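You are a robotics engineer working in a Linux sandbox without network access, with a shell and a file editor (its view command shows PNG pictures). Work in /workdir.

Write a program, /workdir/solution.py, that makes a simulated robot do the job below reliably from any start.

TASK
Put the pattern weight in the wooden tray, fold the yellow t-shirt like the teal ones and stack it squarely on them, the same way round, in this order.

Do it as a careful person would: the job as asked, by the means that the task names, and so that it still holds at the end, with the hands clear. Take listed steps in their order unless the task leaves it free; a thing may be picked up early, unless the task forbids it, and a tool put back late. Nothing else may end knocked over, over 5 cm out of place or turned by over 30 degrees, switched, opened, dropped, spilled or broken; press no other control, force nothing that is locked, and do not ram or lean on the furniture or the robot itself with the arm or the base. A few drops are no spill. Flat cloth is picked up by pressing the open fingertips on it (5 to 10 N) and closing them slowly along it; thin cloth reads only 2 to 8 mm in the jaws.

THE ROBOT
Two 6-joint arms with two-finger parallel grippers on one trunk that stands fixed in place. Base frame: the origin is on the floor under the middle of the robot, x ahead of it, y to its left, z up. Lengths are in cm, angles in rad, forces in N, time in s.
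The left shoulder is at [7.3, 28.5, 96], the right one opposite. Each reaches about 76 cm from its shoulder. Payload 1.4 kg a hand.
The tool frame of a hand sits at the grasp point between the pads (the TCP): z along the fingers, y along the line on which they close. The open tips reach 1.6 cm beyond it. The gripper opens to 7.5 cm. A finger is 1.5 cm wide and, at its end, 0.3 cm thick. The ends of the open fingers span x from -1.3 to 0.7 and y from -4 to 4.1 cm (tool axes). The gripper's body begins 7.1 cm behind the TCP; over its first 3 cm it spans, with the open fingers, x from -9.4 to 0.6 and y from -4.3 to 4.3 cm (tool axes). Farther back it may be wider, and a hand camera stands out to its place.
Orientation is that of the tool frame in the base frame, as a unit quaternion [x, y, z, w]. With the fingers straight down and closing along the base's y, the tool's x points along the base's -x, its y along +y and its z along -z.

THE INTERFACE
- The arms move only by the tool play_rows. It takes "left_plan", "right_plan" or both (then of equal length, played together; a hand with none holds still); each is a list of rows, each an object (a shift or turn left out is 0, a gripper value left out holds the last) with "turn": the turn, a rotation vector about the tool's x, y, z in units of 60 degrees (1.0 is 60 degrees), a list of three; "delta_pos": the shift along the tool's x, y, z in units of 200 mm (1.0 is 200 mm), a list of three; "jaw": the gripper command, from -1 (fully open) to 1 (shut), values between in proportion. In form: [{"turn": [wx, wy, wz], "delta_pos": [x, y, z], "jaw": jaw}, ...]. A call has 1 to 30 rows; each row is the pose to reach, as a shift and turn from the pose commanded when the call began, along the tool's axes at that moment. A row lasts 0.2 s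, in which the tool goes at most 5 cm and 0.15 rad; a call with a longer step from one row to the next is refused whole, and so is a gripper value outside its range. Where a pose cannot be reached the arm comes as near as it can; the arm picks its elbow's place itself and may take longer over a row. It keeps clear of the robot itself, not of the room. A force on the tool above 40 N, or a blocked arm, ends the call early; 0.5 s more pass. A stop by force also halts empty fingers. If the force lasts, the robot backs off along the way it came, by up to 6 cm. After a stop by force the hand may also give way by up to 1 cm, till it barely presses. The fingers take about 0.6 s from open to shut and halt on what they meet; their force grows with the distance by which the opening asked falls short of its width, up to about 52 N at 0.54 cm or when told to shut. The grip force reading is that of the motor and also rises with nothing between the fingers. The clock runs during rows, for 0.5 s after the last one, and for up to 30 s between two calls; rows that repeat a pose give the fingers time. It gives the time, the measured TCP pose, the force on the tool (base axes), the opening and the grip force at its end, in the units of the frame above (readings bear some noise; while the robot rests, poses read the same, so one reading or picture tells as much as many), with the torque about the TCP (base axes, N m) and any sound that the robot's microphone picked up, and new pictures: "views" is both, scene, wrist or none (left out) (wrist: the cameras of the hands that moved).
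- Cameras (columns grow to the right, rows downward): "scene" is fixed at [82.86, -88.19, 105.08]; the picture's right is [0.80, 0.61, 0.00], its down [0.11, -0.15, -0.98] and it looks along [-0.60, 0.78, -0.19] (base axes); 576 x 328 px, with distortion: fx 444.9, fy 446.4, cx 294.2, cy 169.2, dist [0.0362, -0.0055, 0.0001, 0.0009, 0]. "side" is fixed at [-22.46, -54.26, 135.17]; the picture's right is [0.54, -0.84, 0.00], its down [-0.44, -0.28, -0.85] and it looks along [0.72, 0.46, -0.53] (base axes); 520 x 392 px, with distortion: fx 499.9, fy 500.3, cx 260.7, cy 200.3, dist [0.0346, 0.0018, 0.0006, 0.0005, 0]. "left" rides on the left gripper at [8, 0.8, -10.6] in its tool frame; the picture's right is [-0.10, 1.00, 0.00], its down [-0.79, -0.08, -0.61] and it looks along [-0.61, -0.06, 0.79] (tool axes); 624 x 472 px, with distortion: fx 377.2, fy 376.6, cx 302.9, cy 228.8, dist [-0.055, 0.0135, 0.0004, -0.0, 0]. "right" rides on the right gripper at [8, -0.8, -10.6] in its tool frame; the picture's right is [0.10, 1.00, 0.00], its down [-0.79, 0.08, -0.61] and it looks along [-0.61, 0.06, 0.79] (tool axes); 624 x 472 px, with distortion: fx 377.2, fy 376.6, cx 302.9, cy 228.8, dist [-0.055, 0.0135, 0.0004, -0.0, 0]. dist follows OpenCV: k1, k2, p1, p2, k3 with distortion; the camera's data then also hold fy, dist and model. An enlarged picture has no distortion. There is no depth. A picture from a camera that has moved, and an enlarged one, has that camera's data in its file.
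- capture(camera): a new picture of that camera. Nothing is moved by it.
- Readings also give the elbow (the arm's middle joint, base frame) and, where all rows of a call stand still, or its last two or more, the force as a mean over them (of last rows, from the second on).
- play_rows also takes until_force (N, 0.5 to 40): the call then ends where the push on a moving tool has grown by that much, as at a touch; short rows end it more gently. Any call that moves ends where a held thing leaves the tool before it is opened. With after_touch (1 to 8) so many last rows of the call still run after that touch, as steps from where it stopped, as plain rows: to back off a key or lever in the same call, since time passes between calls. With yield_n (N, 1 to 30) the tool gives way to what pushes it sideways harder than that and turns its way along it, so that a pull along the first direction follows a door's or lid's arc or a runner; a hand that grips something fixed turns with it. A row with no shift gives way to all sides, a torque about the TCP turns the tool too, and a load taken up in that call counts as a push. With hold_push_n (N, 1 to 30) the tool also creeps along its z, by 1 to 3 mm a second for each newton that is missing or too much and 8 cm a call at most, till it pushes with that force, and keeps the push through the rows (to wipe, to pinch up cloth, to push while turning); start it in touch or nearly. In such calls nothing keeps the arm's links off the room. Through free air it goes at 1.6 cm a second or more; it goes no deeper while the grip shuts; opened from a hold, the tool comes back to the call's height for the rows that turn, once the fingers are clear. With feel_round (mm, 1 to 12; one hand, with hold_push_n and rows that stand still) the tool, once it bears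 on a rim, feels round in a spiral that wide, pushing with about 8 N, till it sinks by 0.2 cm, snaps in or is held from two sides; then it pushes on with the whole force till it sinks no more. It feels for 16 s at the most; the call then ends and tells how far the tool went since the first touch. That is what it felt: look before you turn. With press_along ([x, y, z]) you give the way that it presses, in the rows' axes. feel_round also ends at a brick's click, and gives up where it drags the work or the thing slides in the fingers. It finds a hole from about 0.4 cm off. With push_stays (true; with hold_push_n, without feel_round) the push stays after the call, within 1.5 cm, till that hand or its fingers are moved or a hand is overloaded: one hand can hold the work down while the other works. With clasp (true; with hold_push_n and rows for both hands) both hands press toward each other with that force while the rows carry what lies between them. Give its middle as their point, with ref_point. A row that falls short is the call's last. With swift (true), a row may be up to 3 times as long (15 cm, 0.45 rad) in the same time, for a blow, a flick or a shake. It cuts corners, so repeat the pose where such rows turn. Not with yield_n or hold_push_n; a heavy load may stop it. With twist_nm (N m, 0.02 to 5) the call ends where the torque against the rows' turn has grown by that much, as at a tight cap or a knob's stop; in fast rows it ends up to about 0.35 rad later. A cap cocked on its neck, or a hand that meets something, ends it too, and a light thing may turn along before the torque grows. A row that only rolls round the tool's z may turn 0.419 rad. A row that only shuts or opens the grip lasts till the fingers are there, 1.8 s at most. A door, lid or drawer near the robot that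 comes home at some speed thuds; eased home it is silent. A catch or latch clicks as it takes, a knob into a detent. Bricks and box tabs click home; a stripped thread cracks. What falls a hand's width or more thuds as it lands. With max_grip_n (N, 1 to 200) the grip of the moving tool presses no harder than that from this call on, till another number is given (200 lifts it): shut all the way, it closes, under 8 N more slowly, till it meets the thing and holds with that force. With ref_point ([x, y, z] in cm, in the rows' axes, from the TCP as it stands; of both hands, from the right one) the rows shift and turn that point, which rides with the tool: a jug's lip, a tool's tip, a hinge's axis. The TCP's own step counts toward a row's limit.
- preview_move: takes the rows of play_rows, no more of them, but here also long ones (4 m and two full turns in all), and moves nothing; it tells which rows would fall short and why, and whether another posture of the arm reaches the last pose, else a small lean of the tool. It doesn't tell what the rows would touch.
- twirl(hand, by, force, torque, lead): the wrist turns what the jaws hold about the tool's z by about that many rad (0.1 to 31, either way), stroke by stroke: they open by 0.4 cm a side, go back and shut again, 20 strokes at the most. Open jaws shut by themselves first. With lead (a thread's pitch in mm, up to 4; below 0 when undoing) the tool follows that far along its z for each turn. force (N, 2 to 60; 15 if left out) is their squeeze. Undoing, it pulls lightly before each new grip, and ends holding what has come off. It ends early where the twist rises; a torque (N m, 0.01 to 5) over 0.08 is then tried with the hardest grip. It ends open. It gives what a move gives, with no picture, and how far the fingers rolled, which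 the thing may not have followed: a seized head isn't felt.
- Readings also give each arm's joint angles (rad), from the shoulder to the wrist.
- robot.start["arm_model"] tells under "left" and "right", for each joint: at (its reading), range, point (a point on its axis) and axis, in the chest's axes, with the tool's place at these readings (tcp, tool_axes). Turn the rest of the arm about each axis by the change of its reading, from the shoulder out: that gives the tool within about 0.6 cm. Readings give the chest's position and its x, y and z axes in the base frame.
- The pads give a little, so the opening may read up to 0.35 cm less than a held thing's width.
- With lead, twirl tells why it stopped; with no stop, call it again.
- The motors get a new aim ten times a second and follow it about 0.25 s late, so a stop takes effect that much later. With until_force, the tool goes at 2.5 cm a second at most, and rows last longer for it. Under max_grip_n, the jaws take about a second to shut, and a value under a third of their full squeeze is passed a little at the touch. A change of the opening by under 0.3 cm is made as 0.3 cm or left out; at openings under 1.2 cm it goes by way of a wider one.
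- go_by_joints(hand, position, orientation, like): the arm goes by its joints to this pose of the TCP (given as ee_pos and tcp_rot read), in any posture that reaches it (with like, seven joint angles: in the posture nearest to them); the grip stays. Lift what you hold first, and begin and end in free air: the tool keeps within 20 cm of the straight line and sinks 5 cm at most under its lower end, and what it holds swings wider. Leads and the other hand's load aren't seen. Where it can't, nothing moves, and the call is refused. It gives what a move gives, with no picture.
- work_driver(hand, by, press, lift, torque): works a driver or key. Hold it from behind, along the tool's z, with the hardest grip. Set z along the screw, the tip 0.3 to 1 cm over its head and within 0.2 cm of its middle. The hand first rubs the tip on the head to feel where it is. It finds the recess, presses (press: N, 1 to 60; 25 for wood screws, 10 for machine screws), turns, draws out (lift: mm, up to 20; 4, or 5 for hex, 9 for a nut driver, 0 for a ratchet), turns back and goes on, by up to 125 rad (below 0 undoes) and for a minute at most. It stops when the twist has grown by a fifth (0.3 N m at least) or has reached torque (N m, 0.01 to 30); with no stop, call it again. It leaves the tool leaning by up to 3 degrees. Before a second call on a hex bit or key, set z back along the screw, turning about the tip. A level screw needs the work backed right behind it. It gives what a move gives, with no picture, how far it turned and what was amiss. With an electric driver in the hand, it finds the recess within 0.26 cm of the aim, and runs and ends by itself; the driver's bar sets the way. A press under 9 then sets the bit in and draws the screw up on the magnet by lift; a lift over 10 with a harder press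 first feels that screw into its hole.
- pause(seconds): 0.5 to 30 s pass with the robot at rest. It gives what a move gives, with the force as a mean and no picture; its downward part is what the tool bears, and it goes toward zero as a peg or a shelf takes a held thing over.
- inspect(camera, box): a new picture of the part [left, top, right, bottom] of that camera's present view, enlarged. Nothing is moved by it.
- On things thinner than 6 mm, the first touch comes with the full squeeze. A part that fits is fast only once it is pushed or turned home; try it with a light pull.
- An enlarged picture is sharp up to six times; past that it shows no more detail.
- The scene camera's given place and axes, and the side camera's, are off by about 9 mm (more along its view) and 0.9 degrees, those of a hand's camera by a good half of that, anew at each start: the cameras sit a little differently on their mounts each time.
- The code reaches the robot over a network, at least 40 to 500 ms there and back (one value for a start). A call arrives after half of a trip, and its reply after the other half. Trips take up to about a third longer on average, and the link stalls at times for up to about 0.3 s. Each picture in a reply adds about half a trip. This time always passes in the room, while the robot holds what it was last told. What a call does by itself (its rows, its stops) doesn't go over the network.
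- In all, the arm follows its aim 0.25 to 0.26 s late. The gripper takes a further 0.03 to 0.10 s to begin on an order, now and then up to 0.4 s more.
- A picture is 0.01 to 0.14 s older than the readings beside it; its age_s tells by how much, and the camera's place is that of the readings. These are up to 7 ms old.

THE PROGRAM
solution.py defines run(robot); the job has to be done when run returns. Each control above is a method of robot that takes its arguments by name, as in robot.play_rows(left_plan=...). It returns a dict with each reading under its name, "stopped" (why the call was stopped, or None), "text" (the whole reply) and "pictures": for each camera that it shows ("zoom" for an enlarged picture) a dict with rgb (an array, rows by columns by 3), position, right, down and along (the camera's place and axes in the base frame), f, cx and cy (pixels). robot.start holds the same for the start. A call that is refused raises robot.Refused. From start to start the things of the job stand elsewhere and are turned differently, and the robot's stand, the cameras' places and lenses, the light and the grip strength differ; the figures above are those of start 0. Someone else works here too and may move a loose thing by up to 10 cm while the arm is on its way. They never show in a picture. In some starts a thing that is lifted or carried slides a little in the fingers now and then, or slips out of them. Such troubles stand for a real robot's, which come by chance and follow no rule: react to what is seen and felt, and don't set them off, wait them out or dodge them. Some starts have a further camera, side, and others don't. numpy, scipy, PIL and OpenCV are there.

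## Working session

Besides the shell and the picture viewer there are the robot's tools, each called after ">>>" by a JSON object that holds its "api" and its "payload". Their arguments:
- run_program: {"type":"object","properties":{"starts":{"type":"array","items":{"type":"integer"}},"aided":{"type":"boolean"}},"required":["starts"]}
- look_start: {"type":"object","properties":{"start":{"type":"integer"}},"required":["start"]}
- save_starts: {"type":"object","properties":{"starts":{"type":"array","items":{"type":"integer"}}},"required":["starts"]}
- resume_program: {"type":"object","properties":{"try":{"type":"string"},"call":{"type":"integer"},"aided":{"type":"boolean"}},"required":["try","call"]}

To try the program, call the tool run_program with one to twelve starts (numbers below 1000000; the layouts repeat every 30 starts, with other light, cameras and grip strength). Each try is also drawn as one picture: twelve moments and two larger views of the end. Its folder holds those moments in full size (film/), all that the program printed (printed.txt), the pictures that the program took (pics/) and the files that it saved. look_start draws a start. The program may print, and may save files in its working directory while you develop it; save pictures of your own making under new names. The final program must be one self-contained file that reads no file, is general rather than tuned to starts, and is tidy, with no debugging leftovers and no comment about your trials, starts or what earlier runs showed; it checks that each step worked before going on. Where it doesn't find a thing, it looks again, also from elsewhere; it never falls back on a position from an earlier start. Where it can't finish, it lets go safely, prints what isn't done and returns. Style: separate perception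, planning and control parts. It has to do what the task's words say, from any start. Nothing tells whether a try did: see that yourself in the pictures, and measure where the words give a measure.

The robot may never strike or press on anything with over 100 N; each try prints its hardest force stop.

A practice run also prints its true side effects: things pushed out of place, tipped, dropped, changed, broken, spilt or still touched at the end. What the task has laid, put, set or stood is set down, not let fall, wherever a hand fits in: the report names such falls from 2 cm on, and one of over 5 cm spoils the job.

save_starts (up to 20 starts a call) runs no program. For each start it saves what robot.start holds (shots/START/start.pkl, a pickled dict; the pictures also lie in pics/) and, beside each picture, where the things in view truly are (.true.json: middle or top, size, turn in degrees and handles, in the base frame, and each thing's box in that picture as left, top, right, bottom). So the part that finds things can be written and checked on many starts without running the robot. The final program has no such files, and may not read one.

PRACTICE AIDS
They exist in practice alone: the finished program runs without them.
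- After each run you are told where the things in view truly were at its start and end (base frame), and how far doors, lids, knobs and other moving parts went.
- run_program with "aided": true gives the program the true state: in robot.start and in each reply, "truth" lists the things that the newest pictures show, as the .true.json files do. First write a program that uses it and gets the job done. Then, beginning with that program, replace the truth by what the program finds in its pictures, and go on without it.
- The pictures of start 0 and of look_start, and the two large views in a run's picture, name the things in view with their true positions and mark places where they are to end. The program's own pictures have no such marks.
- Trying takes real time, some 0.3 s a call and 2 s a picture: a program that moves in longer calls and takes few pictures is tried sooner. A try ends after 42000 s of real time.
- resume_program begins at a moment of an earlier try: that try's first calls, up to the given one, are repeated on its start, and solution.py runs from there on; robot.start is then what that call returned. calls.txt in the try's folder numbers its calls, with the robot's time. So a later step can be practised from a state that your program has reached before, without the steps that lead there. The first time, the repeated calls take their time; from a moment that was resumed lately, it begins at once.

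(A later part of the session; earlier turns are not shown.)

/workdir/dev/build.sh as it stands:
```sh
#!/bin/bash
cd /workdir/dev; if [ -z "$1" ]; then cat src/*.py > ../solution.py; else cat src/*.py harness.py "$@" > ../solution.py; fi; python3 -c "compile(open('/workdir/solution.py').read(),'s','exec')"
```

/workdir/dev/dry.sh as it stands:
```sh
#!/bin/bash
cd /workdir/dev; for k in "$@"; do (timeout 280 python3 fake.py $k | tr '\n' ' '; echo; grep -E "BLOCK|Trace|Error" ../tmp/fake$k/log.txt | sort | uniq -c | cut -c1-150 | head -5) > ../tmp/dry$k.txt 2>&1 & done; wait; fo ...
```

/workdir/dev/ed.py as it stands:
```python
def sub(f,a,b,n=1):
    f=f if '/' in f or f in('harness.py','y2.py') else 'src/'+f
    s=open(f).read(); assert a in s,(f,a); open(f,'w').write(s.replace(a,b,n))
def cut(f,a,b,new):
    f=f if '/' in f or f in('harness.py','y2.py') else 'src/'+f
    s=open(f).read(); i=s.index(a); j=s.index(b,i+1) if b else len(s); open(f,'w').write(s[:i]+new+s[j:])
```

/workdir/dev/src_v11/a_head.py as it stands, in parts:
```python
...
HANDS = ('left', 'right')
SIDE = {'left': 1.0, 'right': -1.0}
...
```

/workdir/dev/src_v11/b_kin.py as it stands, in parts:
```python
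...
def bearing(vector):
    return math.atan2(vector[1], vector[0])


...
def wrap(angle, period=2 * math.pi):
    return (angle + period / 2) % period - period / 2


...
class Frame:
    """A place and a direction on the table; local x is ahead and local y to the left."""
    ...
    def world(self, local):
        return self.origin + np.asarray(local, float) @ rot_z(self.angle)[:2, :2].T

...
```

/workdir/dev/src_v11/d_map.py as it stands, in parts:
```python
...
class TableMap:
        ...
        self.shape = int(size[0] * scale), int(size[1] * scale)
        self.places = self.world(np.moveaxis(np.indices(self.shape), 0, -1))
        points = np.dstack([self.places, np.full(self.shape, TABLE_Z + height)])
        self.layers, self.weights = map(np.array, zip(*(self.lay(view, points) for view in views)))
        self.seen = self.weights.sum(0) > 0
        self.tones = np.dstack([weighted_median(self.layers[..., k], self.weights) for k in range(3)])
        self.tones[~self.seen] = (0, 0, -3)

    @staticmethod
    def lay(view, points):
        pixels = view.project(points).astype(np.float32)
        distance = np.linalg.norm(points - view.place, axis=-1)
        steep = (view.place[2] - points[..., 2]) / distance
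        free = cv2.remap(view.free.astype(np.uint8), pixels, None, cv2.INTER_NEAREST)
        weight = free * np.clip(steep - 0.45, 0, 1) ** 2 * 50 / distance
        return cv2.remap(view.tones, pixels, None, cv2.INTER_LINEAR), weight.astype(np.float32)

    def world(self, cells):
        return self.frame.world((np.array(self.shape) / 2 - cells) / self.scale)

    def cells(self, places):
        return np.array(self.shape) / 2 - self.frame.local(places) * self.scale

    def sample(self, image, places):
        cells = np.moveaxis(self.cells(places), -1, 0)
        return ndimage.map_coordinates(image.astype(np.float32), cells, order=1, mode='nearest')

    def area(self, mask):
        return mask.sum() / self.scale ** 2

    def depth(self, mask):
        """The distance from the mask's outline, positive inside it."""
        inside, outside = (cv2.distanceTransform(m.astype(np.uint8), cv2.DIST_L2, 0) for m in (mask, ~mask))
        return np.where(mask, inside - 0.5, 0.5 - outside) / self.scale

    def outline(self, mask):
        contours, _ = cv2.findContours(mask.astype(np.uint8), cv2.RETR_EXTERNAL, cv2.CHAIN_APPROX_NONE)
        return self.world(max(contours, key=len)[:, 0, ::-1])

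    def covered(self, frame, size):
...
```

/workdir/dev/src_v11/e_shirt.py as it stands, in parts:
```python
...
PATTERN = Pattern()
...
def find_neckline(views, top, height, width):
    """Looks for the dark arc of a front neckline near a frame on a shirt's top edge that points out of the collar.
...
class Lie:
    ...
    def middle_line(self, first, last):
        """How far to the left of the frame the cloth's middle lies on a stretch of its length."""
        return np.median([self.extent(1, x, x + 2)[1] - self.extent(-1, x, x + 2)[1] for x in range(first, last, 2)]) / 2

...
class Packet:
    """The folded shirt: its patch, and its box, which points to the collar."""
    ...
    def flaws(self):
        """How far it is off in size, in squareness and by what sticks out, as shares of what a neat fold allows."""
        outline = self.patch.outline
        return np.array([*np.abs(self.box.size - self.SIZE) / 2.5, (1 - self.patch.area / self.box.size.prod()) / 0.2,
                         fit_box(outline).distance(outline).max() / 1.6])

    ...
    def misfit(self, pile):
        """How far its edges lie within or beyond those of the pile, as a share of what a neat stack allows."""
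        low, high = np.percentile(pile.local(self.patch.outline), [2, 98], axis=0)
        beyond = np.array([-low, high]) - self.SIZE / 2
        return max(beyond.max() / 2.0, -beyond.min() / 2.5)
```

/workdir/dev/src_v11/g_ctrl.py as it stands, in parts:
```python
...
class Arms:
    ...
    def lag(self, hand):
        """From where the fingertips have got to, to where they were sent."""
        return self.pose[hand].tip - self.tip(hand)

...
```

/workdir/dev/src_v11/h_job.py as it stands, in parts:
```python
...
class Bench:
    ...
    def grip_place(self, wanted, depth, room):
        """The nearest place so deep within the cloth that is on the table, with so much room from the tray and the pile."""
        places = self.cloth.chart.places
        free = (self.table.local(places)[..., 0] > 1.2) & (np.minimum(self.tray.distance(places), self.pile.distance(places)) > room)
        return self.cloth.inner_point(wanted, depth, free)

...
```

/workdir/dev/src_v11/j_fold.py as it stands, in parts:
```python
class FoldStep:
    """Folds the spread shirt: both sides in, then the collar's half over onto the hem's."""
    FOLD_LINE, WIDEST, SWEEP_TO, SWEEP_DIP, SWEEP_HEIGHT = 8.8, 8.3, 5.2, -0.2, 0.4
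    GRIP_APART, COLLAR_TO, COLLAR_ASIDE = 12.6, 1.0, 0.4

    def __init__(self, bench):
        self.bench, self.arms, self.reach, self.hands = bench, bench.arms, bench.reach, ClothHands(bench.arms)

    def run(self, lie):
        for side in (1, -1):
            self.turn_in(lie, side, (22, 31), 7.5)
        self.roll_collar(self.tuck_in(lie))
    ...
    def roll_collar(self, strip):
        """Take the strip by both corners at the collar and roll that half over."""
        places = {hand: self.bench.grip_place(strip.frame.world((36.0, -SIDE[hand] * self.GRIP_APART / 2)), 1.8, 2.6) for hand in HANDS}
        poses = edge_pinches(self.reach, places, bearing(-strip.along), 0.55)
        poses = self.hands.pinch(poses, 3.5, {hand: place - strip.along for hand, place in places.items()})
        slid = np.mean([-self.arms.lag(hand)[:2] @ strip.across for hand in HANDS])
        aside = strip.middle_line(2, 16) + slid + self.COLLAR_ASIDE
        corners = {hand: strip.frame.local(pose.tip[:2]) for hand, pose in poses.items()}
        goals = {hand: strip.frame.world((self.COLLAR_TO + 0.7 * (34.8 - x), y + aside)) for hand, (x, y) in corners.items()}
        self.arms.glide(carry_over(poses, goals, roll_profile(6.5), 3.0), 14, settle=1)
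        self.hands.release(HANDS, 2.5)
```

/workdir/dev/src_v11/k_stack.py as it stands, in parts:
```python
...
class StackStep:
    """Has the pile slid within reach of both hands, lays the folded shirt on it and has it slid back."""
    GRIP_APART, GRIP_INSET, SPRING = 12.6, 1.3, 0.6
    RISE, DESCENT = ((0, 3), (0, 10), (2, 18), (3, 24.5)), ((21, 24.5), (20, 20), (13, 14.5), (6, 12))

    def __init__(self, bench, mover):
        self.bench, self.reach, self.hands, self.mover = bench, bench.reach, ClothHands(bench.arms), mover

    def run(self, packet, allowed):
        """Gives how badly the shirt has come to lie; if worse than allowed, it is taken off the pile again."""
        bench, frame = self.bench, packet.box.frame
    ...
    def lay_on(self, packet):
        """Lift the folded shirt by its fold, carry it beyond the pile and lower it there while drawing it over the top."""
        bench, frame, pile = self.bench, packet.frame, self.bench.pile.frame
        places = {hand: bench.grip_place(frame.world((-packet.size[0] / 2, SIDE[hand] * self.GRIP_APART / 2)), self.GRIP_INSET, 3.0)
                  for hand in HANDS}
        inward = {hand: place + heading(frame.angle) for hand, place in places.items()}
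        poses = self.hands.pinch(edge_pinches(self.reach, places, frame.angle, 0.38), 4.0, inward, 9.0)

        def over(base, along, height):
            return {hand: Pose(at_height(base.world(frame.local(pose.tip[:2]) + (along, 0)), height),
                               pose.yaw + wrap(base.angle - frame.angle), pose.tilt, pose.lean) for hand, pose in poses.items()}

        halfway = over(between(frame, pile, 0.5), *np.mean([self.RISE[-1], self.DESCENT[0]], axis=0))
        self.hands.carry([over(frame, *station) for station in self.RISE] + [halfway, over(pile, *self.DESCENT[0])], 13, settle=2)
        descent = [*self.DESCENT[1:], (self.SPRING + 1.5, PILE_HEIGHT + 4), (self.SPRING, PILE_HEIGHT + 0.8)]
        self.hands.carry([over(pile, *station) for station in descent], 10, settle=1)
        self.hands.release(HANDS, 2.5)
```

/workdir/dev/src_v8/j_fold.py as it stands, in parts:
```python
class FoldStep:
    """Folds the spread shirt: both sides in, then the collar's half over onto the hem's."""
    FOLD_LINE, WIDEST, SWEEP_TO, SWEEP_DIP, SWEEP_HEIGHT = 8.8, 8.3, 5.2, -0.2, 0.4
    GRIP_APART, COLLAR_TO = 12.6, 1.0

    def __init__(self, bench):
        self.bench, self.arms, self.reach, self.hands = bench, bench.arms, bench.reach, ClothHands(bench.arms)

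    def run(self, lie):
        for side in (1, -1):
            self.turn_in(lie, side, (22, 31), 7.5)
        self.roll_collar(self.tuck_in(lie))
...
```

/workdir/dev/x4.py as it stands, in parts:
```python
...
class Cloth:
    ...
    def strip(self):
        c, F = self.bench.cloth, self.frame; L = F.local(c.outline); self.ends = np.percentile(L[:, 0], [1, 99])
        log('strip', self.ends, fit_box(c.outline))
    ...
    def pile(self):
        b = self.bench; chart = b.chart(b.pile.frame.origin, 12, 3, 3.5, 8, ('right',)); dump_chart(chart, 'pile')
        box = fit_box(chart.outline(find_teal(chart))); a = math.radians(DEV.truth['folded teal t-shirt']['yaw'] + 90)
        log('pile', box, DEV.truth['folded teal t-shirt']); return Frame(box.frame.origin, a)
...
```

```bash
cd /workdir/dev; cat src/e_shirt.py; cat t51.py
```

```text
# ======================================================================================
# Perception: how the shirt lies
# ======================================================================================

class Pattern:
    """The flat t-shirt: x runs from the hem's middle to the collar, y across."""
    LENGTH, HALF_WIDTH = 38.5, 13.5
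    HEM, ARMPIT, CUFF, SLEEVE_TIP, SHOULDER, NECK = np.array(
        [(0, HALF_WIDTH), (22.8, HALF_WIDTH), (22.3, 17.6), (29.0, 21.3), (34.7, 11.0), (LENGTH, 3.8)])
    SCALE, ORIGIN = 4, np.array([-25.0, -45.0])

    def __init__(self):
        half = np.array([self.HEM, self.ARMPIT, self.CUFF, self.SLEEVE_TIP, self.SHOULDER, self.NECK])
        self.outline = np.vstack([half, half[::-1] * (1, -1)])
        mask = np.zeros((85 * self.SCALE, 90 * self.SCALE), np.uint8)
        cv2.fillPoly(mask, [np.round((self.outline - self.ORIGIN)[:, ::-1] * self.SCALE).astype(np.int32)], 1)
        beyond = (ndimage.distance_transform_edt(1 - mask) - ndimage.distance_transform_edt(mask)) / self.SCALE
        slope = np.dstack(np.gradient(ndimage.gaussian_filter(beyond, 1.5)))
        self.field = np.dstack([beyond, slope / (np.linalg.norm(slope, axis=-1, keepdims=True) + 1e-6)])

    def lookup(self, points):
        """For points in the pattern's frame: how far outside its outline, and the outline's normal."""
        cells = np.clip(np.round((points - self.ORIGIN) * self.SCALE).astype(int), 0, np.array(self.field.shape[:2]) - 1)
        found = self.field[cells[..., 0], cells[..., 1]]
        return found[..., 0], found[..., 1:]

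    def agreement(self, points, normals):
        """How well outline points follow the pattern's; those inside it may be folds and cost nothing."""
        beyond, own = self.lookup(points)
        along = np.clip((own * normals).sum(-1), 0, 1) ** 6
        return np.exp(-beyond ** 2 / 1.6) * along - 0.3 * np.clip(beyond - 0.7, 0, 4)

    def fit(self, patch, angles=np.radians(np.arange(0, 360, 6))):
        """The frame in which the pattern best explains a patch of cloth, and the length of outline that it explains."""
        points, normals = patch.rim(1.0)
        middle = np.array([0.55 * self.LENGTH, 0.0])

        def best_of(angles, centre, offsets):
            grid = np.array(list(itertools.product(offsets, repeat=2)))
            results = []
            for angle in angles:
                frame = Frame(centre, angle)
                scores = self.agreement(frame.local(points) + middle - grid[:, None], normals @ rot_z(angle)[:2, :2]).sum(1)
                results.append((scores.max(), angle, frame.world(grid[scores.argmax()])))
            return sorted(results, key=lambda result: -result[0])

        rough = best_of(angles, patch.middle, np.arange(-9, 9.1, 1.0))[:4]
        fine = [best_of(angle + np.radians(np.arange(-4, 5)), centre, np.arange(-1.25, 1.3, 0.25))[0] for _, angle, centre in rough]
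        score, angle, centre = max(fine, key=lambda result: result[0])
        return Frame(Frame(centre, angle).world(-middle), angle), score


PATTERN = Pattern()


def far_corners(patch, last_held):
    """Two points of a heap that stick out and lie far apart, the sharper one first.

    If the frame is given across which the cloth has last hung, one of them has hung low.
    """
    points, _ = patch.rim(0.5)
    kernel = disc(3.5 * patch.chart.scale)
    sharp = 0.5 - patch.chart.sample(cv2.filter2D(patch.mask.astype(np.float32), -1, kernel / kernel.sum()), points)
    low = np.abs(last_held.local(points)[:, 0]) if last_held else np.zeros(len(points))
    score = np.linalg.norm(points[:, None] - points, axis=-1) + 25 * (sharp[:, None] + sharp) + 3 * np.maximum(low[:, None], low)
    return points[sorted(np.unravel_index(score.argmax(), score.shape), key=lambda k: -sharp[k])]


def end_corners(patch, angle):
    """The two corners of the straightest edge that faces about this way, the left one first."""
    points, normals = patch.rim(0.5)
    edges = []
    for turn in np.radians(np.arange(-45, 46, 3)):
        behind = (points @ heading(angle + turn)).max() - points @ heading(angle + turn)
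        support = np.exp(-(behind / 1.6) ** 2) * np.clip(normals @ heading(angle + turn), 0, 1) ** 4
        edges.append((support.sum() * math.cos(0.8 * turn), angle + turn))
    local = Frame(patch.middle, max(edges)[1]).local(points)
    behind = local[:, 0].max() - local[:, 0]
    return points[[np.argmax(side * local[:, 1] - 0.9 * behind - np.maximum(behind - 5, 0)) for side in (1, -1)]]


def find_neckline(views, top, height, width):
    """Looks for the dark arc of a front neckline near a frame on a shirt's top edge that points out of the collar.

    The arc is so wide a line. Gives how dark it is, and the frame that fits it best.
    """
    chart = TableMap(views, Frame(top.world((-4, 0)), top.angle), (20, 20), 8, height)
    shifts = np.array(list(itertools.product(np.arange(-2.5, 2.6, 0.25), repeat=2)))
    turns = np.radians([-12, 0, 12])
    arc = np.array([[(-0.5, 0) - headings(np.radians(np.arange(-70, 71, 5))) * (np.array([6.2, 5.0]) + beside) @ rot_z(turn)[:2, :2].T
                     for beside in (-width, 0, width)] for turn in turns])
    places = top.world(shifts[:, None, None, None] + arc)
    results = []
    for layer, weight in zip(chart.layers, chart.weights):
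        light = chart.sample(ndimage.gaussian_filter(layer[..., 2], width * chart.scale / 4), places)
        clear = chart.sample((weight > 0) & ~is_bare(layer), places).min(2) > 0.9
        darker = np.minimum(light[:, :, 0], light[:, :, 2]) - light[:, :, 1]
        scores = (np.clip(darker, -0.05, 0.08) * clear).mean(-1)
        shift, turn = np.unravel_index(scores.argmax(), scores.shape)
        results.append((scores.max(), Frame(top.world(shifts[shift]), top.angle + turns[turn])))
    return max(results, key=lambda result: result[0])


class Lie:
    """How the shirt lies: its patch, the pattern's frame on it, and the length of outline that the pattern explains."""
    BODY = np.array(list(itertools.product(np.arange(3, 32, 1.5), np.arange(-10.5, 10.6, 1.0))))
    MIDDLE = np.array(list(itertools.product(np.arange(4, 32, 0.5), np.arange(-10, 10.1, 0.25))))
    NECKLINE = 0.042

    def __init__(self, patch, frame, score=0.0):
        self.patch, self.frame, self.score = patch, frame, score
        self.along, self.across = heading(frame.angle), heading(frame.angle + math.pi / 2)

    @classmethod
    def fitted(cls, patch, expected):
        """With its collar in about the expected direction, unless another fits much better."""
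        fits = [PATTERN.fit(patch, expected + np.radians(np.arange(*turns, 6))) for turns in ((-48, 49), (54, 307))]
        return cls(patch, *fits[int(fits[1][1] > fits[0][1] + 12)])

    def centred(self):
        """With the frame moved to the middle of the hem and between the shoulders, once the sides are folded in."""
        hem = self.patch.exit(self.frame.world((12, self.middle_line(16, 36))), -self.along, 20)
        return Lie(self.patch, Frame(hem, self.frame.angle))

    def middle_line(self, first, last):
        """How far to the left of the frame the cloth's middle lies on a stretch of its length."""
        return np.median([self.extent(1, x, x + 2)[1] - self.extent(-1, x, x + 2)[1] for x in range(first, last, 2)]) / 2

    def cover(self):
        """The share of the pattern's body on which there is cloth."""
        return float((self.patch.distance(self.frame.world(self.BODY)) < 0).mean())

    def creases(self):
        """The share of the body on which narrow shades show creases."""
        chart, places = self.patch.chart, self.frame.world(self.MIDDLE)
        shades, weights = [], []
        for layer, weight in zip(chart.layers, chart.weights):
            fine, coarse = (ndimage.gaussian_filter(layer[..., 2], width * chart.scale) for width in (0.25, 0.9))
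            shades.append(np.abs(chart.sample(fine - coarse, places)))
            weights.append(chart.sample(weight * ndimage.minimum_filter(weight > 0, 4 * chart.scale), places))
        return float((weighted_median(np.array(shades), np.array(weights)) > 0.05).mean())

    def extent(self, side, first, last):
        """The outermost point on one side within a stretch of the pattern's length, as its x and its distance from the middle."""
        local = self.frame.local(self.patch.outline) * (1, side)
        return local[np.argmax(local[:, 1] - 100 * ((local[:, 0] < first) | (local[:, 0] > last)))]

    def neckline(self):
        top = Frame(self.frame.world((PATTERN.LENGTH, 0)), self.frame.angle)
        return find_neckline(self.patch.chart.views, top, 0.6, 0.5)[0]

    def is_face_up(self):
        return self.neckline() > self.NECKLINE

    def corner(self, start, end, side, reach, inset):
        """From a place of the pattern on toward one end of the cloth and then toward one side, keeping so far inside."""
        place = self.patch.exit(self.frame.world(start), end * self.along, 24) - inset[0] * end * self.along
        return self.patch.exit(place, side * self.across, reach) - inset[1] * side * self.across

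    def hem_corner(self, side, inset=(1.2, 1.6)):
        return self.corner((19, 10.5 * side), -1, side, 7, inset)

    def shoulder(self, side):
        return self.corner((26, 9.5 * side), 1, side, 3.5, (1.3, 1.6))


def collar_darkness(views, box, height):
    """How plainly a neckline shows at the front end of a folded shirt."""
    return find_neckline(views, Frame(box.frame.world((PILE_SIZE[0] / 2 - 0.3, 0)), box.frame.angle), height, 0.8)[0]


def turned_to_collar(views, outline, height, expected):
    """The box of a folded shirt, pointing to the end where its collar shows; in doubt, in the expected direction."""
    boxes = [square_up(outline, expected + quarter * math.pi / 2) for quarter in range(4)]
    return max(boxes, key=lambda box: collar_darkness(views, box, height) + 0.008 * math.cos(box.frame.angle - expected))


class Packet:
    """The folded shirt: its patch, and its box, which points to the collar."""
    SIZE = np.array([19.9, 18.0])

    def __init__(self, patch, angle):
        self.patch, self.box = patch, square_up(patch.outline, angle)

    def flaws(self):
        """How far it is off in size, in squareness and by what sticks out, as shares of what a neat fold allows."""
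        outline = self.patch.outline
        return np.array([*np.abs(self.box.size - self.SIZE) / 2.5, (1 - self.patch.area / self.box.size.prod()) / 0.2,
                         fit_box(outline).distance(outline).max() / 1.6])

    def flaw_when_carried(self):
        """The worst flaw to be expected on the pile: carrying shakes the far end out, but a wide fold is loose and spreads further."""
        return max(*self.flaws() * (0.65, 1.0, 1.0, 0.7), 2 * (self.box.size[1] - self.SIZE[1]) / 2.5)

    def collar_flaw(self):
        """How faintly the collar shows, or how far off the middle, as a share of what a neat fold allows."""
        chart, frame = self.patch.chart, self.box.frame
        top = Frame(frame.world((self.box.size[0] / 2 - 0.3, 0)), frame.angle)
        darkness, neck = find_neckline(chart.views, top, chart.height + 0.5, 0.5)
        return max(1.9 - darkness / 0.04, abs(frame.local(neck.origin)[1]) / 2.0)

    def misfit(self, pile):
        """How far its edges lie within or beyond those of the pile, as a share of what a neat stack allows."""
        low, high = np.percentile(pile.local(self.patch.outline), [2, 98], axis=0)
        beyond = np.array([-low, high]) - self.SIZE / 2
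        return max(beyond.max() / 2.0, -beyond.min() / 2.5)
import pickle,numpy as np,cv2
np.set_printoptions(precision=1,suppress=True,linewidth=200,sign=' ')
S=pickle.load(open('/tmp/S.pkl','rb'));R=[]
ys=np.arange(-6,6.01,0.25);T=np.interp(np.abs(ys),[0,2,3.9,7],[-1.5,-1.2,0,-1.8])
for s in S:
    o=s['o0'];end=lambda Y:np.array([o[(np.abs(o[:,1]-y)<0.2),0].max(initial=-8) for y in Y])
    sh=np.arange(-2.5,2.6,0.1);e=[np.abs((r:=end(ys+k)-T)-np.median(r)).mean() for k in sh];k=sh[np.argmin(e)]
    mid=lambda a,b:np.median([(o[np.abs(o[:,0]-x)<1,1].max()+o[np.abs(o[:,0]-x)<1,1].min())/2 for x in range(a,b,2)])
    bias=(s['m0']-s['pm'])[1];hem=mid(-31,-19);move=(s['E']-s['G']).mean(0)[1]
    R.append((k,s['n0'][1]-bias,s['n1'][1]-bias-hem,move-hem,mid(-12,-4),s['W'][0,0]-s['W'][1,0],s['E'].mean(0)[1]-hem,s['G'].mean(0)[1]))
    print(s['name'],np.array(R[-1]),'fit %.2f bias %.1f'%(min(e),bias))
R=np.array(R);np.set_printoptions(precision=2);print(R.mean(0),R.std(0));print(np.corrcoef(R.T)[:3])
def reg(y,*X):
    A=np.c_[np.ones(len(y)),np.array(X).T];c,*_=np.linalg.lstsq(A,y,rcond=None);r=y-A@c;s=r.std()*np.sqrt(len(y)/(len(y)-A.shape[1]));print(c,'+-',s*np.sqrt(np.diag(np.linalg.inv(A.T@A))),'res %.2f'%s)
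reg(R[:,2],R[:,0],R[:,6],R[:,7]);reg(R[:,2],R[:,0],R[:,6],R[:,7],R[:,4],R[:,5]);reg(R[:,2]-R[:,3],R[:,0]);reg(R[:,2]-R[:,3],R[:,1])
```

```bash
cd /workdir/dev; cat > e60.py <<'E'
from ed import *
sub('e_shirt.py','''    def cover(self):''','''    def collar_middle(self):
        """How far to the left of the frame the notch of the neck lies in the outline."""
        local, across, shifts = self.frame.local(self.patch.outline), np.arange(-6, 6.1, 0.25), np.arange(-2.0, 2.05, 0.1)
        notch = np.interp(np.abs(across), *PATTERN.NOTCH)
        near = np.abs(local[:, 1] - (across + shifts[:, None])[..., None]) < 0.2
        misses = np.where(near, local[:, 0], 0).max(-1, initial=local[:, 0].max() - 8) - notch
        return shifts[np.abs(misses - np.median(misses, 1, keepdims=True)).mean(1).argmin()]

    def cover(self):''')
sub('e_shirt.py','''    SCALE, ORIGIN = 4,''','''    NOTCH = (0, 2, 3.9, 7), (-1.5, -1.2, 0, -1.8)
    SCALE, ORIGIN = 4,''')
cut('e_shirt.py','''    def flaw_when_carried(self):''','''    def misfit(self, pile):''','''    @staticmethod
    def sway(angle):
        """How far the collar's half moves to the left of the hem's when a folded shirt that points this way is lifted."""
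        return 1.6 + 2.2 * wrap(angle)

    def flaw_when_carried(self):
        """The worst flaw to be expected on the pile: carrying shakes the far end out."""
        darkness, aside = self.collar()
        off_middle = abs(aside + self.sway(self.box.frame.angle) / 2) / 2.4
        return max(*self.flaws() * (0.65, 0.9, 0.9, 0.7), off_middle * (darkness > 0.025))

    def collar(self):
        """How plainly the neckline shows, and how far to the left of the middle."""
        chart, frame = self.patch.chart, self.box.frame
        top = Frame(frame.world((self.box.size[0] / 2 - 0.3, 0)), frame.angle)
        darkness, neck = find_neckline(chart.views, top, chart.height + 0.5, 0.5)
        return darkness, frame.local(neck.origin)[1]

    def collar_flaw(self):
        """How faintly the collar shows, or how far off the middle, as a share of what a neat fold allows."""
        darkness, aside = self.collar()
        return max(1.9 - darkness / 0.04, abs(aside) / 2.0)

''')
sub('j_fold.py','GRIP_APART, COLLAR_TO, COLLAR_ASIDE = 12.6, 1.0, 0.4','GRIP_APART, COLLAR_TO = 12.6, 1.0')
sub('j_fold.py','''        slid = np.mean([-self.arms.lag(hand)[:2] @ strip.across for hand in HANDS])
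        aside = strip.middle_line(2, 16) + slid + self.COLLAR_ASIDE
''','''        aside = strip.middle_line(2, 16) - strip.collar_middle() + Packet.sway(bearing(-strip.along))
''')
sub('k_stack.py','GRIP_APART, GRIP_INSET, SPRING = 12.6, 1.3, 0.6','GRIP_APART, GRIP_INSET, FOLD_AT, SPRING = 12.6, 1.3, -9.3, 0.2')
sub('k_stack.py','''        bench, frame, pile = self.bench, packet.frame, self.bench.pile.frame
        places = {hand: bench.grip_place(frame.world((-packet.size[0] / 2, SIDE[hand] * self.GRIP_APART / 2)), self.GRIP_INSET, 3.0)
''','''        bench, pile = self.bench, self.bench.pile.frame
        frame = Frame(packet.frame.world((-packet.size[0] / 2 - self.FOLD_AT, 0)), packet.frame.angle)
        places = {hand: bench.grip_place(frame.world((self.FOLD_AT, SIDE[hand] * self.GRIP_APART / 2)), self.GRIP_INSET, 3.0)
''')
E
PYTHONPATH=. python3 e60.py; cat y7.py; sed -n 1,200p harness.py | cut -c1-220; cat t49.py | cut -c1-250
```

```text
def fakery(b, robot):
    if b.weight is None: log('NO WEIGHT'); b.weight = np.array(DEV.truth['pattern weight']['centre'][:2])
    WeightStep(b).move_on(); b.weight = b.tray.frame.origin
    robot.weight = False; ClothHands.stretch = lambda *a: None; ClothHands.holding = lambda s: HANDS
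    b.site = choose_site(b.table, b.tray); b.keep_clear(True); F = Frame(b.site.world((38.5, 0)), b.site.angle + math.pi)
    S = SpreadStep(b); S.lay_again(Lie.fitted(b.see_cloth(b.cloth.middle, 18, 3), F.angle), None, 0); S.hands.gather(b.cloth.middle, 0, S.middle, S.middle); S.hands.put_down(S.middle)
    SpreadStep.run = lambda s: (robot.paint(F.world(PATTERN.outline)), Lie.fitted(b.see_cloth(b.site.world((19, 0)), 26, 5), F.angle))[1]
    _t, _r = FoldStep.tuck_in, FoldStep.roll_collar
    FoldStep.tuck_in = lambda s, l: (robot.paint(F.world([(0, 13), (14, 9), (36, 8.5), (38.5, 4), (38.5, -4), (36, -8.5), (0, -9)])), _t(s, l))[1]
    FoldStep.roll_collar = lambda s, l: (_r(s, l), robot.paint(F.world([(-0.8, 8.7), (18.8, 8.7), (18.8, -8.7), (-0.8, -8.7)])))
    def fp(s, g, *a): b.pile = Box(g, PILE_SIZE + 2); s.loaded and robot.paint(b.pile.corners())
    PileMover.look = fp; _d = StackStep.lay_on
    StackStep.lay_on = lambda s, p: (_d(s, p), robot.paint(b.pile.corners()))
def body(robot):
    if dry(robot):
        WeightStep.run = lambda s: fakery(s.bench, robot); WeightStep.is_done = lambda s: True; Packet.collar_flaw = lambda s: 0
    _run(robot)
def run(robot): devrun(robot, body)


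# ---- development harness (not part of the final program) ----
import pickle, time, traceback, json, os
np.set_printoptions(precision=1, suppress=True, linewidth=200)
LAYOUT={(52.6, -12.9): 0, (48.0, -8.1): 1, (53.7, -11.4): 2, (51.2, -7.0): 3, (35.7, 31.7): 4, (57.3, -4.3): 5, (55.1, 7.0): 6, (35.6, -0.3): 7, (41.2, -18.2): 8, (35.4, -7.8): 9, (40.2, -7.5): 10, (46.4, -7.7): 11, (52.
class DEV:
    f = None; t0 = time.time(); n = 0; truth = {}; nchart = 0; bench = None; tag = ''; cap = 1700
def log(*a):
    if DEV.f is None: DEV.f = open('log.txt', 'w')
    print(*a, file=DEV.f, flush=True)
def note_truth(r):
    for t in r.get('truth') or []:
        if 'centre' in t: DEV.truth[t['name'] + ('0' if 'teal' in t['name'] and t['centre'][2] < 76 else '')] = t
def rgb_of(t):
    g = t[..., 2]; return np.clip(np.exp(np.stack([g - t[..., 1], g, g + t[..., 0]], -1)) * 190 - 8, 0, 255).astype(np.uint8)
def caller():
    st = [f.name for f in traceback.extract_stack()]
    skip = {'caller', 'call', 'send', 'play', 'run', 'take', '<module>', '_run_code', '_run_module_as_main', 'main', '_take', '<lambda>', 'devrun'}
    return '/'.join([s for s in st if s not in skip][-3:])
_take = Arms.take
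def take(self, r):
    if r['time_s'] > DEV.cap: raise TimeoutError('cap')
    ts = self.reply['time_s']; _take(self, r); DEV.n += 1; note_truth(r); s = ''
    for h in HANDS:
        if h in getattr(DEV, 'moved', HANDS):
            p, R = self.reach.models[h].tool(self.aim[h], 0); p = p + TIP_Z * R[:, 2]
            s += f" |{h[0]} {self.tip(h) - (0, 0, 74)} e{self.tip(h) - p} F{np.round(r[h + '_ft_force']).astype(int)} w{r[h + '_gripper_width']:.2f}"
    if len(getattr(DEV, 'moved', HANDS)) == 2: s += ' g%.0f' % arm_gap(self.q)
    extra = [l for l in r['text'].split('\n') if any(w in l for w in ('out of reach', 'leant', 'sound', 'heard'))]
    log(f"{DEV.n} t{r['time_s']:.0f} +{r['time_s'] - ts:.1f} R{time.time() - DEV.t0:.0f} {caller()}{s}", r['stopped'] or '', *extra)
Arms.take = take
_send = Arms.send
def send(self, rows, options):
    DEV.moved = list(rows[0][0]); _send(self, rows, options)
Arms.send = send
def slim(v):
    return dict(hand=v.hand, q=v.q, way=v.way, other_q=v.other_q, jpg=cv2.imencode('.png', v.rgb)[1], lens=v.lens, dist=v.dist, mount=v.mount, place=v.place, axes=v.axes, free=np.packbits(v.free) if v.free is not None el
def dump_chart(ch, tag):
    DEV.nchart += 1; name = f'ch{DEV.nchart:02d}_{tag}'
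    cv2.imwrite(name + '.png', rgb_of(ch.tones))
    pickle.dump(dict(views=[slim(v) for v in ch.views], frame=(ch.frame.origin, ch.frame.angle), shape=ch.shape, scale=ch.scale, height=ch.height, truth=dict(DEV.truth), call=DEV.n, whites=DEV.bench.eyes.whites), open(na
    log('CHART', name, 'call', DEV.n)
_settle = Bench.settle_in
def settle_in(self, views):
    DEV.bench = self
    pickle.dump([slim(v) for v in views], open('survey.pkl', 'wb'))
    r = _settle(self, views)
    if r: log("MISSING", r); return r
    cv2.imwrite('survey.png', rgb_of(self.cloth.chart.tones))
    log('misfit', self.eyes.misfit, 'friction', [np.degrees(f).round(2).tolist() for f in self.arms.friction.values()], 'options', len(self.viewpoints.options))
    log('weight', self.weight, DEV.truth.get('pattern weight', {}).get('centre'), 'tray', self.tray, 'table', self.table)
Bench.settle_in = settle_in
def devrun(robot, body):
    note_truth(robot.start)
    y = DEV.truth.get('yellow t-shirt'); DEV.layout = y and LAYOUT.get(tuple(y['centre'][:2]))
    try: body(robot)
    except Exception:
        log(traceback.format_exc()); print(traceback.format_exc()[-200:])
    print('real %.0f' % (time.time() - DEV.t0))
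def dry(robot): return type(robot).__name__ == 'Fake'
def shirt_truth():
    t = DEV.truth.get('yellow t-shirt'); return t and (t['lies_open'], round(t['top_z'] - 74, 1))
def restore(robot):
    import base64, zlib
    S = pickle.loads(zlib.decompress(base64.b64decode(STATE))); b = DEV.bench = Bench(robot); e = b.eyes = Eyes.__new__(Eyes); e.__dict__.update(S['eyes'])
    e.models = {h: ArmModel(h) for h in HANDS}
    for h, f in zip(HANDS, S['friction']): e.models[h].__dict__.update(S['models'][h]); b.arms.friction[h] = f
    b.reach = b.arms.reach = Reach(e.models); b.table = Frame(*S['table']); b.tray, b.pile = (Box(Frame(*S[k][:2]), S[k][2]) for k in ('tray', 'pile'))
    b.weight = b.tray.frame.origin; b.viewpoints = Viewpoints(e, b.has_room)
    for h in HANDS:
        b.arms.restart(h); b.arms.anchor(h)
    return b
def snap(tag, centre=(46, -2), half=26, cam='scene'):
    robot = DEV.bench.arms.robot
    if dry(robot): return
    if not hasattr(DEV, 'cam'): DEV.cam = robot.capture(camera=cam)['pictures'][cam]; DEV.ns = 0
    c = DEV.cam; d = at_height(centre, 4) - c['position']; z = d @ c['along']; u, v = c['cx'] + c['f'] * (d @ c['right']) / z, c['cy'] + c['f'] * (d @ c['down']) / z; r = c['f'] * half / z
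    H, W = c['rgb'].shape[:2]
    rep = robot.inspect(camera=cam, box=[int(max(u - r, 0)), int(max(v - 0.55 * r, 0)), int(min(u + r, W - 1)), int(min(v + 0.55 * r, H - 1))])
    DEV.ns += 1; cv2.imwrite(f'sn{DEV.ns:02d}_{tag}.png', rep['pictures']['zoom']['rgb'][..., ::-1])
def face_truth():
    t = DEV.truth.get('yellow t-shirt'); return t and 'own_corners' in t and round(cv2.contourArea(np.array(t['own_corners'], np.float32)[:, :2].copy(), True))
def teal():
    return ' '.join('%s(%.1f %.1f %.0f)' % (k[-1], *t['centre'][:2], t['yaw'] + 90) for k, t in sorted(DEV.truth.items()) if 'teal' in k)
def show(p): return {h[0]: (q.tip[:2], np.degrees(q.angles()).round().astype(int)) for h, q in p.items()}
_see = Bench.see_cloth
def see_cloth(self, *a, **k):
    c = _see(self, *a, **k); dump_chart(c.chart, traceback.extract_stack()[-2].name[:5]); log('LOOK', shirt_truth(), face_truth(), 'area', round(c.area)); return c
Bench.see_cloth = see_cloth
_pinch = ClothHands.pinch
def pinch(self, poses, *a, **k):
    log('PINCH', show(poses)); json.dump([p.tip[:2].tolist() for p in poses.values()], open(f'mk{DEV.nchart:02d}_{DEV.n}.json', 'w')); return _pinch(self, poses, *a, **k)
ClothHands.pinch = pinch
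_binit = Blocked.__init__
def binit(self, *a): log('BLOCKED', *a, caller()); _binit(self, *a)
Blocked.__init__ = binit
_plan = Pusher.plan
def plan(self, start, miss, *a):
    p = _plan(self, start, miss, *a); log('PLAN', start.origin, round(math.degrees(start.angle)), 'miss %.1f' % miss(state_of(start)), [(s.hand[0] + 'DRAW' * int(s.on_top), float(s.quarter), float(s.offset), float(s.dist
Pusher.plan = plan
_ready = SpreadStep.is_ready
def is_ready(self, lie, pat):
    r = _ready(self, lie, pat); log('LIE', r, lie.frame.origin, round(math.degrees(lie.frame.angle)), round(lie.score), round(lie.cover(), 2), 'cr %.3f nk %.3f' % (lie.creases(), lie.neckline()), [lie.extent(s, 21, 29) f
SpreadStep.is_ready = is_ready
def profile(lie):
    L = lie.frame.local(lie.patch.outline); out = []
    for x in (2, 6, 12, 18, 22, 26, 30, 33, 35):
        m = np.abs(L[:, 0] - x) < 0.4; out.append('%d:%.1f/%.1f' % (x, -L[m, 1].min(), L[m, 1].max()) if m.any() else '')
    log('PROFILE', L[:, 0].min().round(1), L[:, 0].max().round(1), *out)
_roll = FoldStep.roll_collar
def roll_collar(self, strip): profile(strip); return _roll(self, strip)
FoldStep.roll_collar = roll_collar
_draw = StackStep.lay_on
def draw_on(self, packet): log('PACKET', DEV.n, packet.frame.origin, round(math.degrees(packet.frame.angle)), packet.size, 'PILE', self.bench.pile.frame.origin, round(math.degrees(self.bench.pile.frame.angle)), self.benc
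StackStep.lay_on = draw_on
def yellow():
    t = DEV.truth.get('yellow t-shirt'); return t and 'Y(%.1f %.1f %.1f) %s' % (*t['centre'], t.get('size'))
_fp = PileMover.look
def look(self, *a):
    _fp(self, *a); p = self.bench.pile; log('PILE', p.frame.origin, round(math.degrees(p.frame.angle)), p.size, teal())
PileMover.look = look
_chart = Bench.chart
def chart(self, *a, **k): DEV.chart = _chart(self, *a, **k); return DEV.chart
Bench.chart = chart
_fl = Packet.flaws
def flaws(self):
    r = _fl(self); b = self.box; nk = find_neckline(self.patch.chart.views, Frame(b.frame.world((b.size[0] / 2 - 0.3, 0)), b.frame.angle), self.patch.chart.height + 0.5, 0.5)
    log('FLAWS', b.size, '%.2f %.2f %.2f %.2f' % tuple(r), 'neck %.3f' % nk[0], b.frame.local(nk[1].origin)); return r
Packet.flaws = flaws
_mf = Packet.misfit
def misfit(self, pile):
    r = _mf(self, pile); log('STACK %.2f' % r, *np.percentile(pile.local(self.patch.outline), [2, 98], axis=0).T, round(math.degrees(wrap(self.box.frame.angle - pile.angle)))); return r
Packet.misfit = misfit
_fr = FoldStep.run
def fold_run(self, lie): log('MARK flat', DEV.n); return _fr(self, lie)
FoldStep.run = fold_run
_ti = FoldStep.turn_in
def turn_in(self, lie, side, st, arc): log('TURN', side, lie.extent(side, *st)); return _ti(self, lie, side, st, arc)
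FoldStep.turn_in = turn_in
_sw = FoldStep.sweep
def sweep(self, strip, along, w): log('SWEEP', along, np.array(list(w.values()))); return _sw(self, strip, along, w)
FoldStep.sweep = sweep
_push = PileMover.push
def push(self, hand, rows):
    try: return _push(self, hand, rows)
    except Blocked:
        snap('stop', self.bench.pile.frame.origin, 20); cv2.imwrite(f'sn99_{DEV.n}.png', self.arms.robot.capture(camera=hand)['pictures'][hand]['rgb'][..., ::-1]); raise
PileMover.push = push
_cf = Packet.collar_flaw
def cf(self): r = _cf(self); log('COLLAR %.2f' % r); return r
Packet.collar_flaw = cf
_run = run
_cs = choose_site
def choose_site(table, tray):
    s = _cs(table, tray); obs = tray, DEV.bench.pile; log('SITE', s.origin, round(math.degrees(s.angle)), 'table', table.origin, round(math.degrees(table.angle)), [(b.frame.origin, round(math.degrees(b.frame.angle)), b.s
# stack: change of neck-vs-hem offset through lay_on
from ld import *
import re
np.set_printoptions(precision=1,suppress=True,linewidth=200,sign=' ')
P=lambda l:[(np.array(p.split(),float),np.array(e.split(),float),np.array(F.split(),float),float(w)) for h,p,e,F,w in re.findall(r'\|([lr]) \[([^\]]*)\] e\[([^\]]*)\] F\[([^\]]*)\] w([\d.]+)',l)]
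tr=lambda d,c:pickle.load(open(f'{d}/{c}.pkl','rb'))['truth']
R=[]
for run in sys.argv[1:]:
  for d in sorted(glob.glob(f'../runs/{run}_start*')):
    L=open(d+'/log.txt').read().split('\n');ch=None
    for i,l in enumerate(L):
        if l.startswith('CHART'): ch=l.split()[1]
        if not l.startswith('PACKET'): continue
        v=[float(x) for x in re.findall(r'-?\d+\.?\d*',l)];A=Frame(np.array(v[1:3]),math.radians(v[3]));B=Frame(np.array(v[6:8]),math.radians(v[8]));G=[];nx=None;C=[]
        for m in L[i+1:]:
            if 'pinch/follow' in m: G.append(P(m))
            if 'carry/glide' in m: C.append(P(m))
            if m.startswith('PINCH'): W=np.array([[float(x) for x in s.split(',')] for s in re.findall(r"\(array\(\[([^\]]*)\]",m)])
            if m.startswith('CHART'): nx=m.split()[1];break
        if not nx or len(C)<2: continue
        y0,y1=tr(d,ch).get('yellow t-shirt'),tr(d,nx).get('yellow t-shirt')
        if not y0: continue
        def off(F,y): c=F.local(np.array(y['own_corners'])[:,:2]);n=F.local(y['neck'][:2]);return n,c[:2].mean(0)
        (n0,h0),(n1,h1)=off(A,y0),off(B,y1);T=A.local([g[0][:2] for g in G[-1]]);W=A.local(W)
        R.append([(n0-h0)[1],(n1-h1)[1],W[0,0]-W[1,0],T[0,0]-T[1,0],G[-1][0][3]-G[-1][1][3],G[-1][0][0][2]-G[-1][1][0][2],C[-1][0][0][2]-C[-1][1][0][2],wrap(B.angle-A.angle),n1[1]-n0[1],h1[1]-h0[1],A.angle,B.angle,B.origin[1]-A.origin[1],B.origin[0],
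        print(d[8:].replace('_start',' '),nx[2:4],'n-h %4.1f -> %4.1f'%tuple(R[-1][:2]),'dn',n1-n0,'dh',h1-h0,'dxW %4.1f dxT %4.1f'%tuple(R[-1][2:4]),'apart %.1f'%(T[0,1]-T[1,1]),'w %.2f %.2f'%(G[-1][0][3],G[-1][1][3]),'z',np.array([g[0][2] for g in 
R=np.array(R);D=R[:,1]-R[:,0];print(D.mean().round(2),D.std().round(2),R[:,:2].std(0),[round(np.corrcoef(D,R[:,k])[0,1],2) for k in range(R.shape[1])])
np.set_printoptions(precision=2)
def reg(y,*X):
    A=np.c_[np.ones(len(y)),np.array(X).T];c,*_=np.linalg.lstsq(A,y,rcond=None);r=y-A@c;s=r.std()*np.sqrt(len(y)/(len(y)-A.shape[1]));print(c,'+-',s*np.sqrt(np.diag(np.linalg.inv(A.T@A))),'res %.2f'%s)
print('final ~ 1, init, dxW, dxT-dxW, turn');reg(R[:,1],R[:,0],R[:,2],R[:,3]-R[:,2],R[:,7]);reg(R[:,1],R[:,0],R[:,3],R[:,7]);reg(R[:,1],R[:,0],R[:,3],R[:,7],R[:,4],R[:,5],R[:,6]);reg(R[:,2],R[:,0])
print('site');reg(D,R[:,10]);reg(D,R[:,10],R[:,11],R[:,12],R[:,13]);reg(R[:,8],R[:,10]);reg(R[:,9],R[:,10]);reg(R[:,8],R[:,7]);reg(R[:,9],R[:,7]);reg(R[:,8],R[:,7],R[:,3]);reg(R[:,9],R[:,7],R[:,3])
```

```bash
cd /workdir/dev; sed -i 's/cap = 1700/cap = 2300/' harness.py; ./build.sh y7.py; timeout 550 ./dry.sh 0 17 2>&1 | tail -12
```

```text
Done. real 33 0 473.99999999999994 
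Done. real 38 17 450.19999999999993 
```

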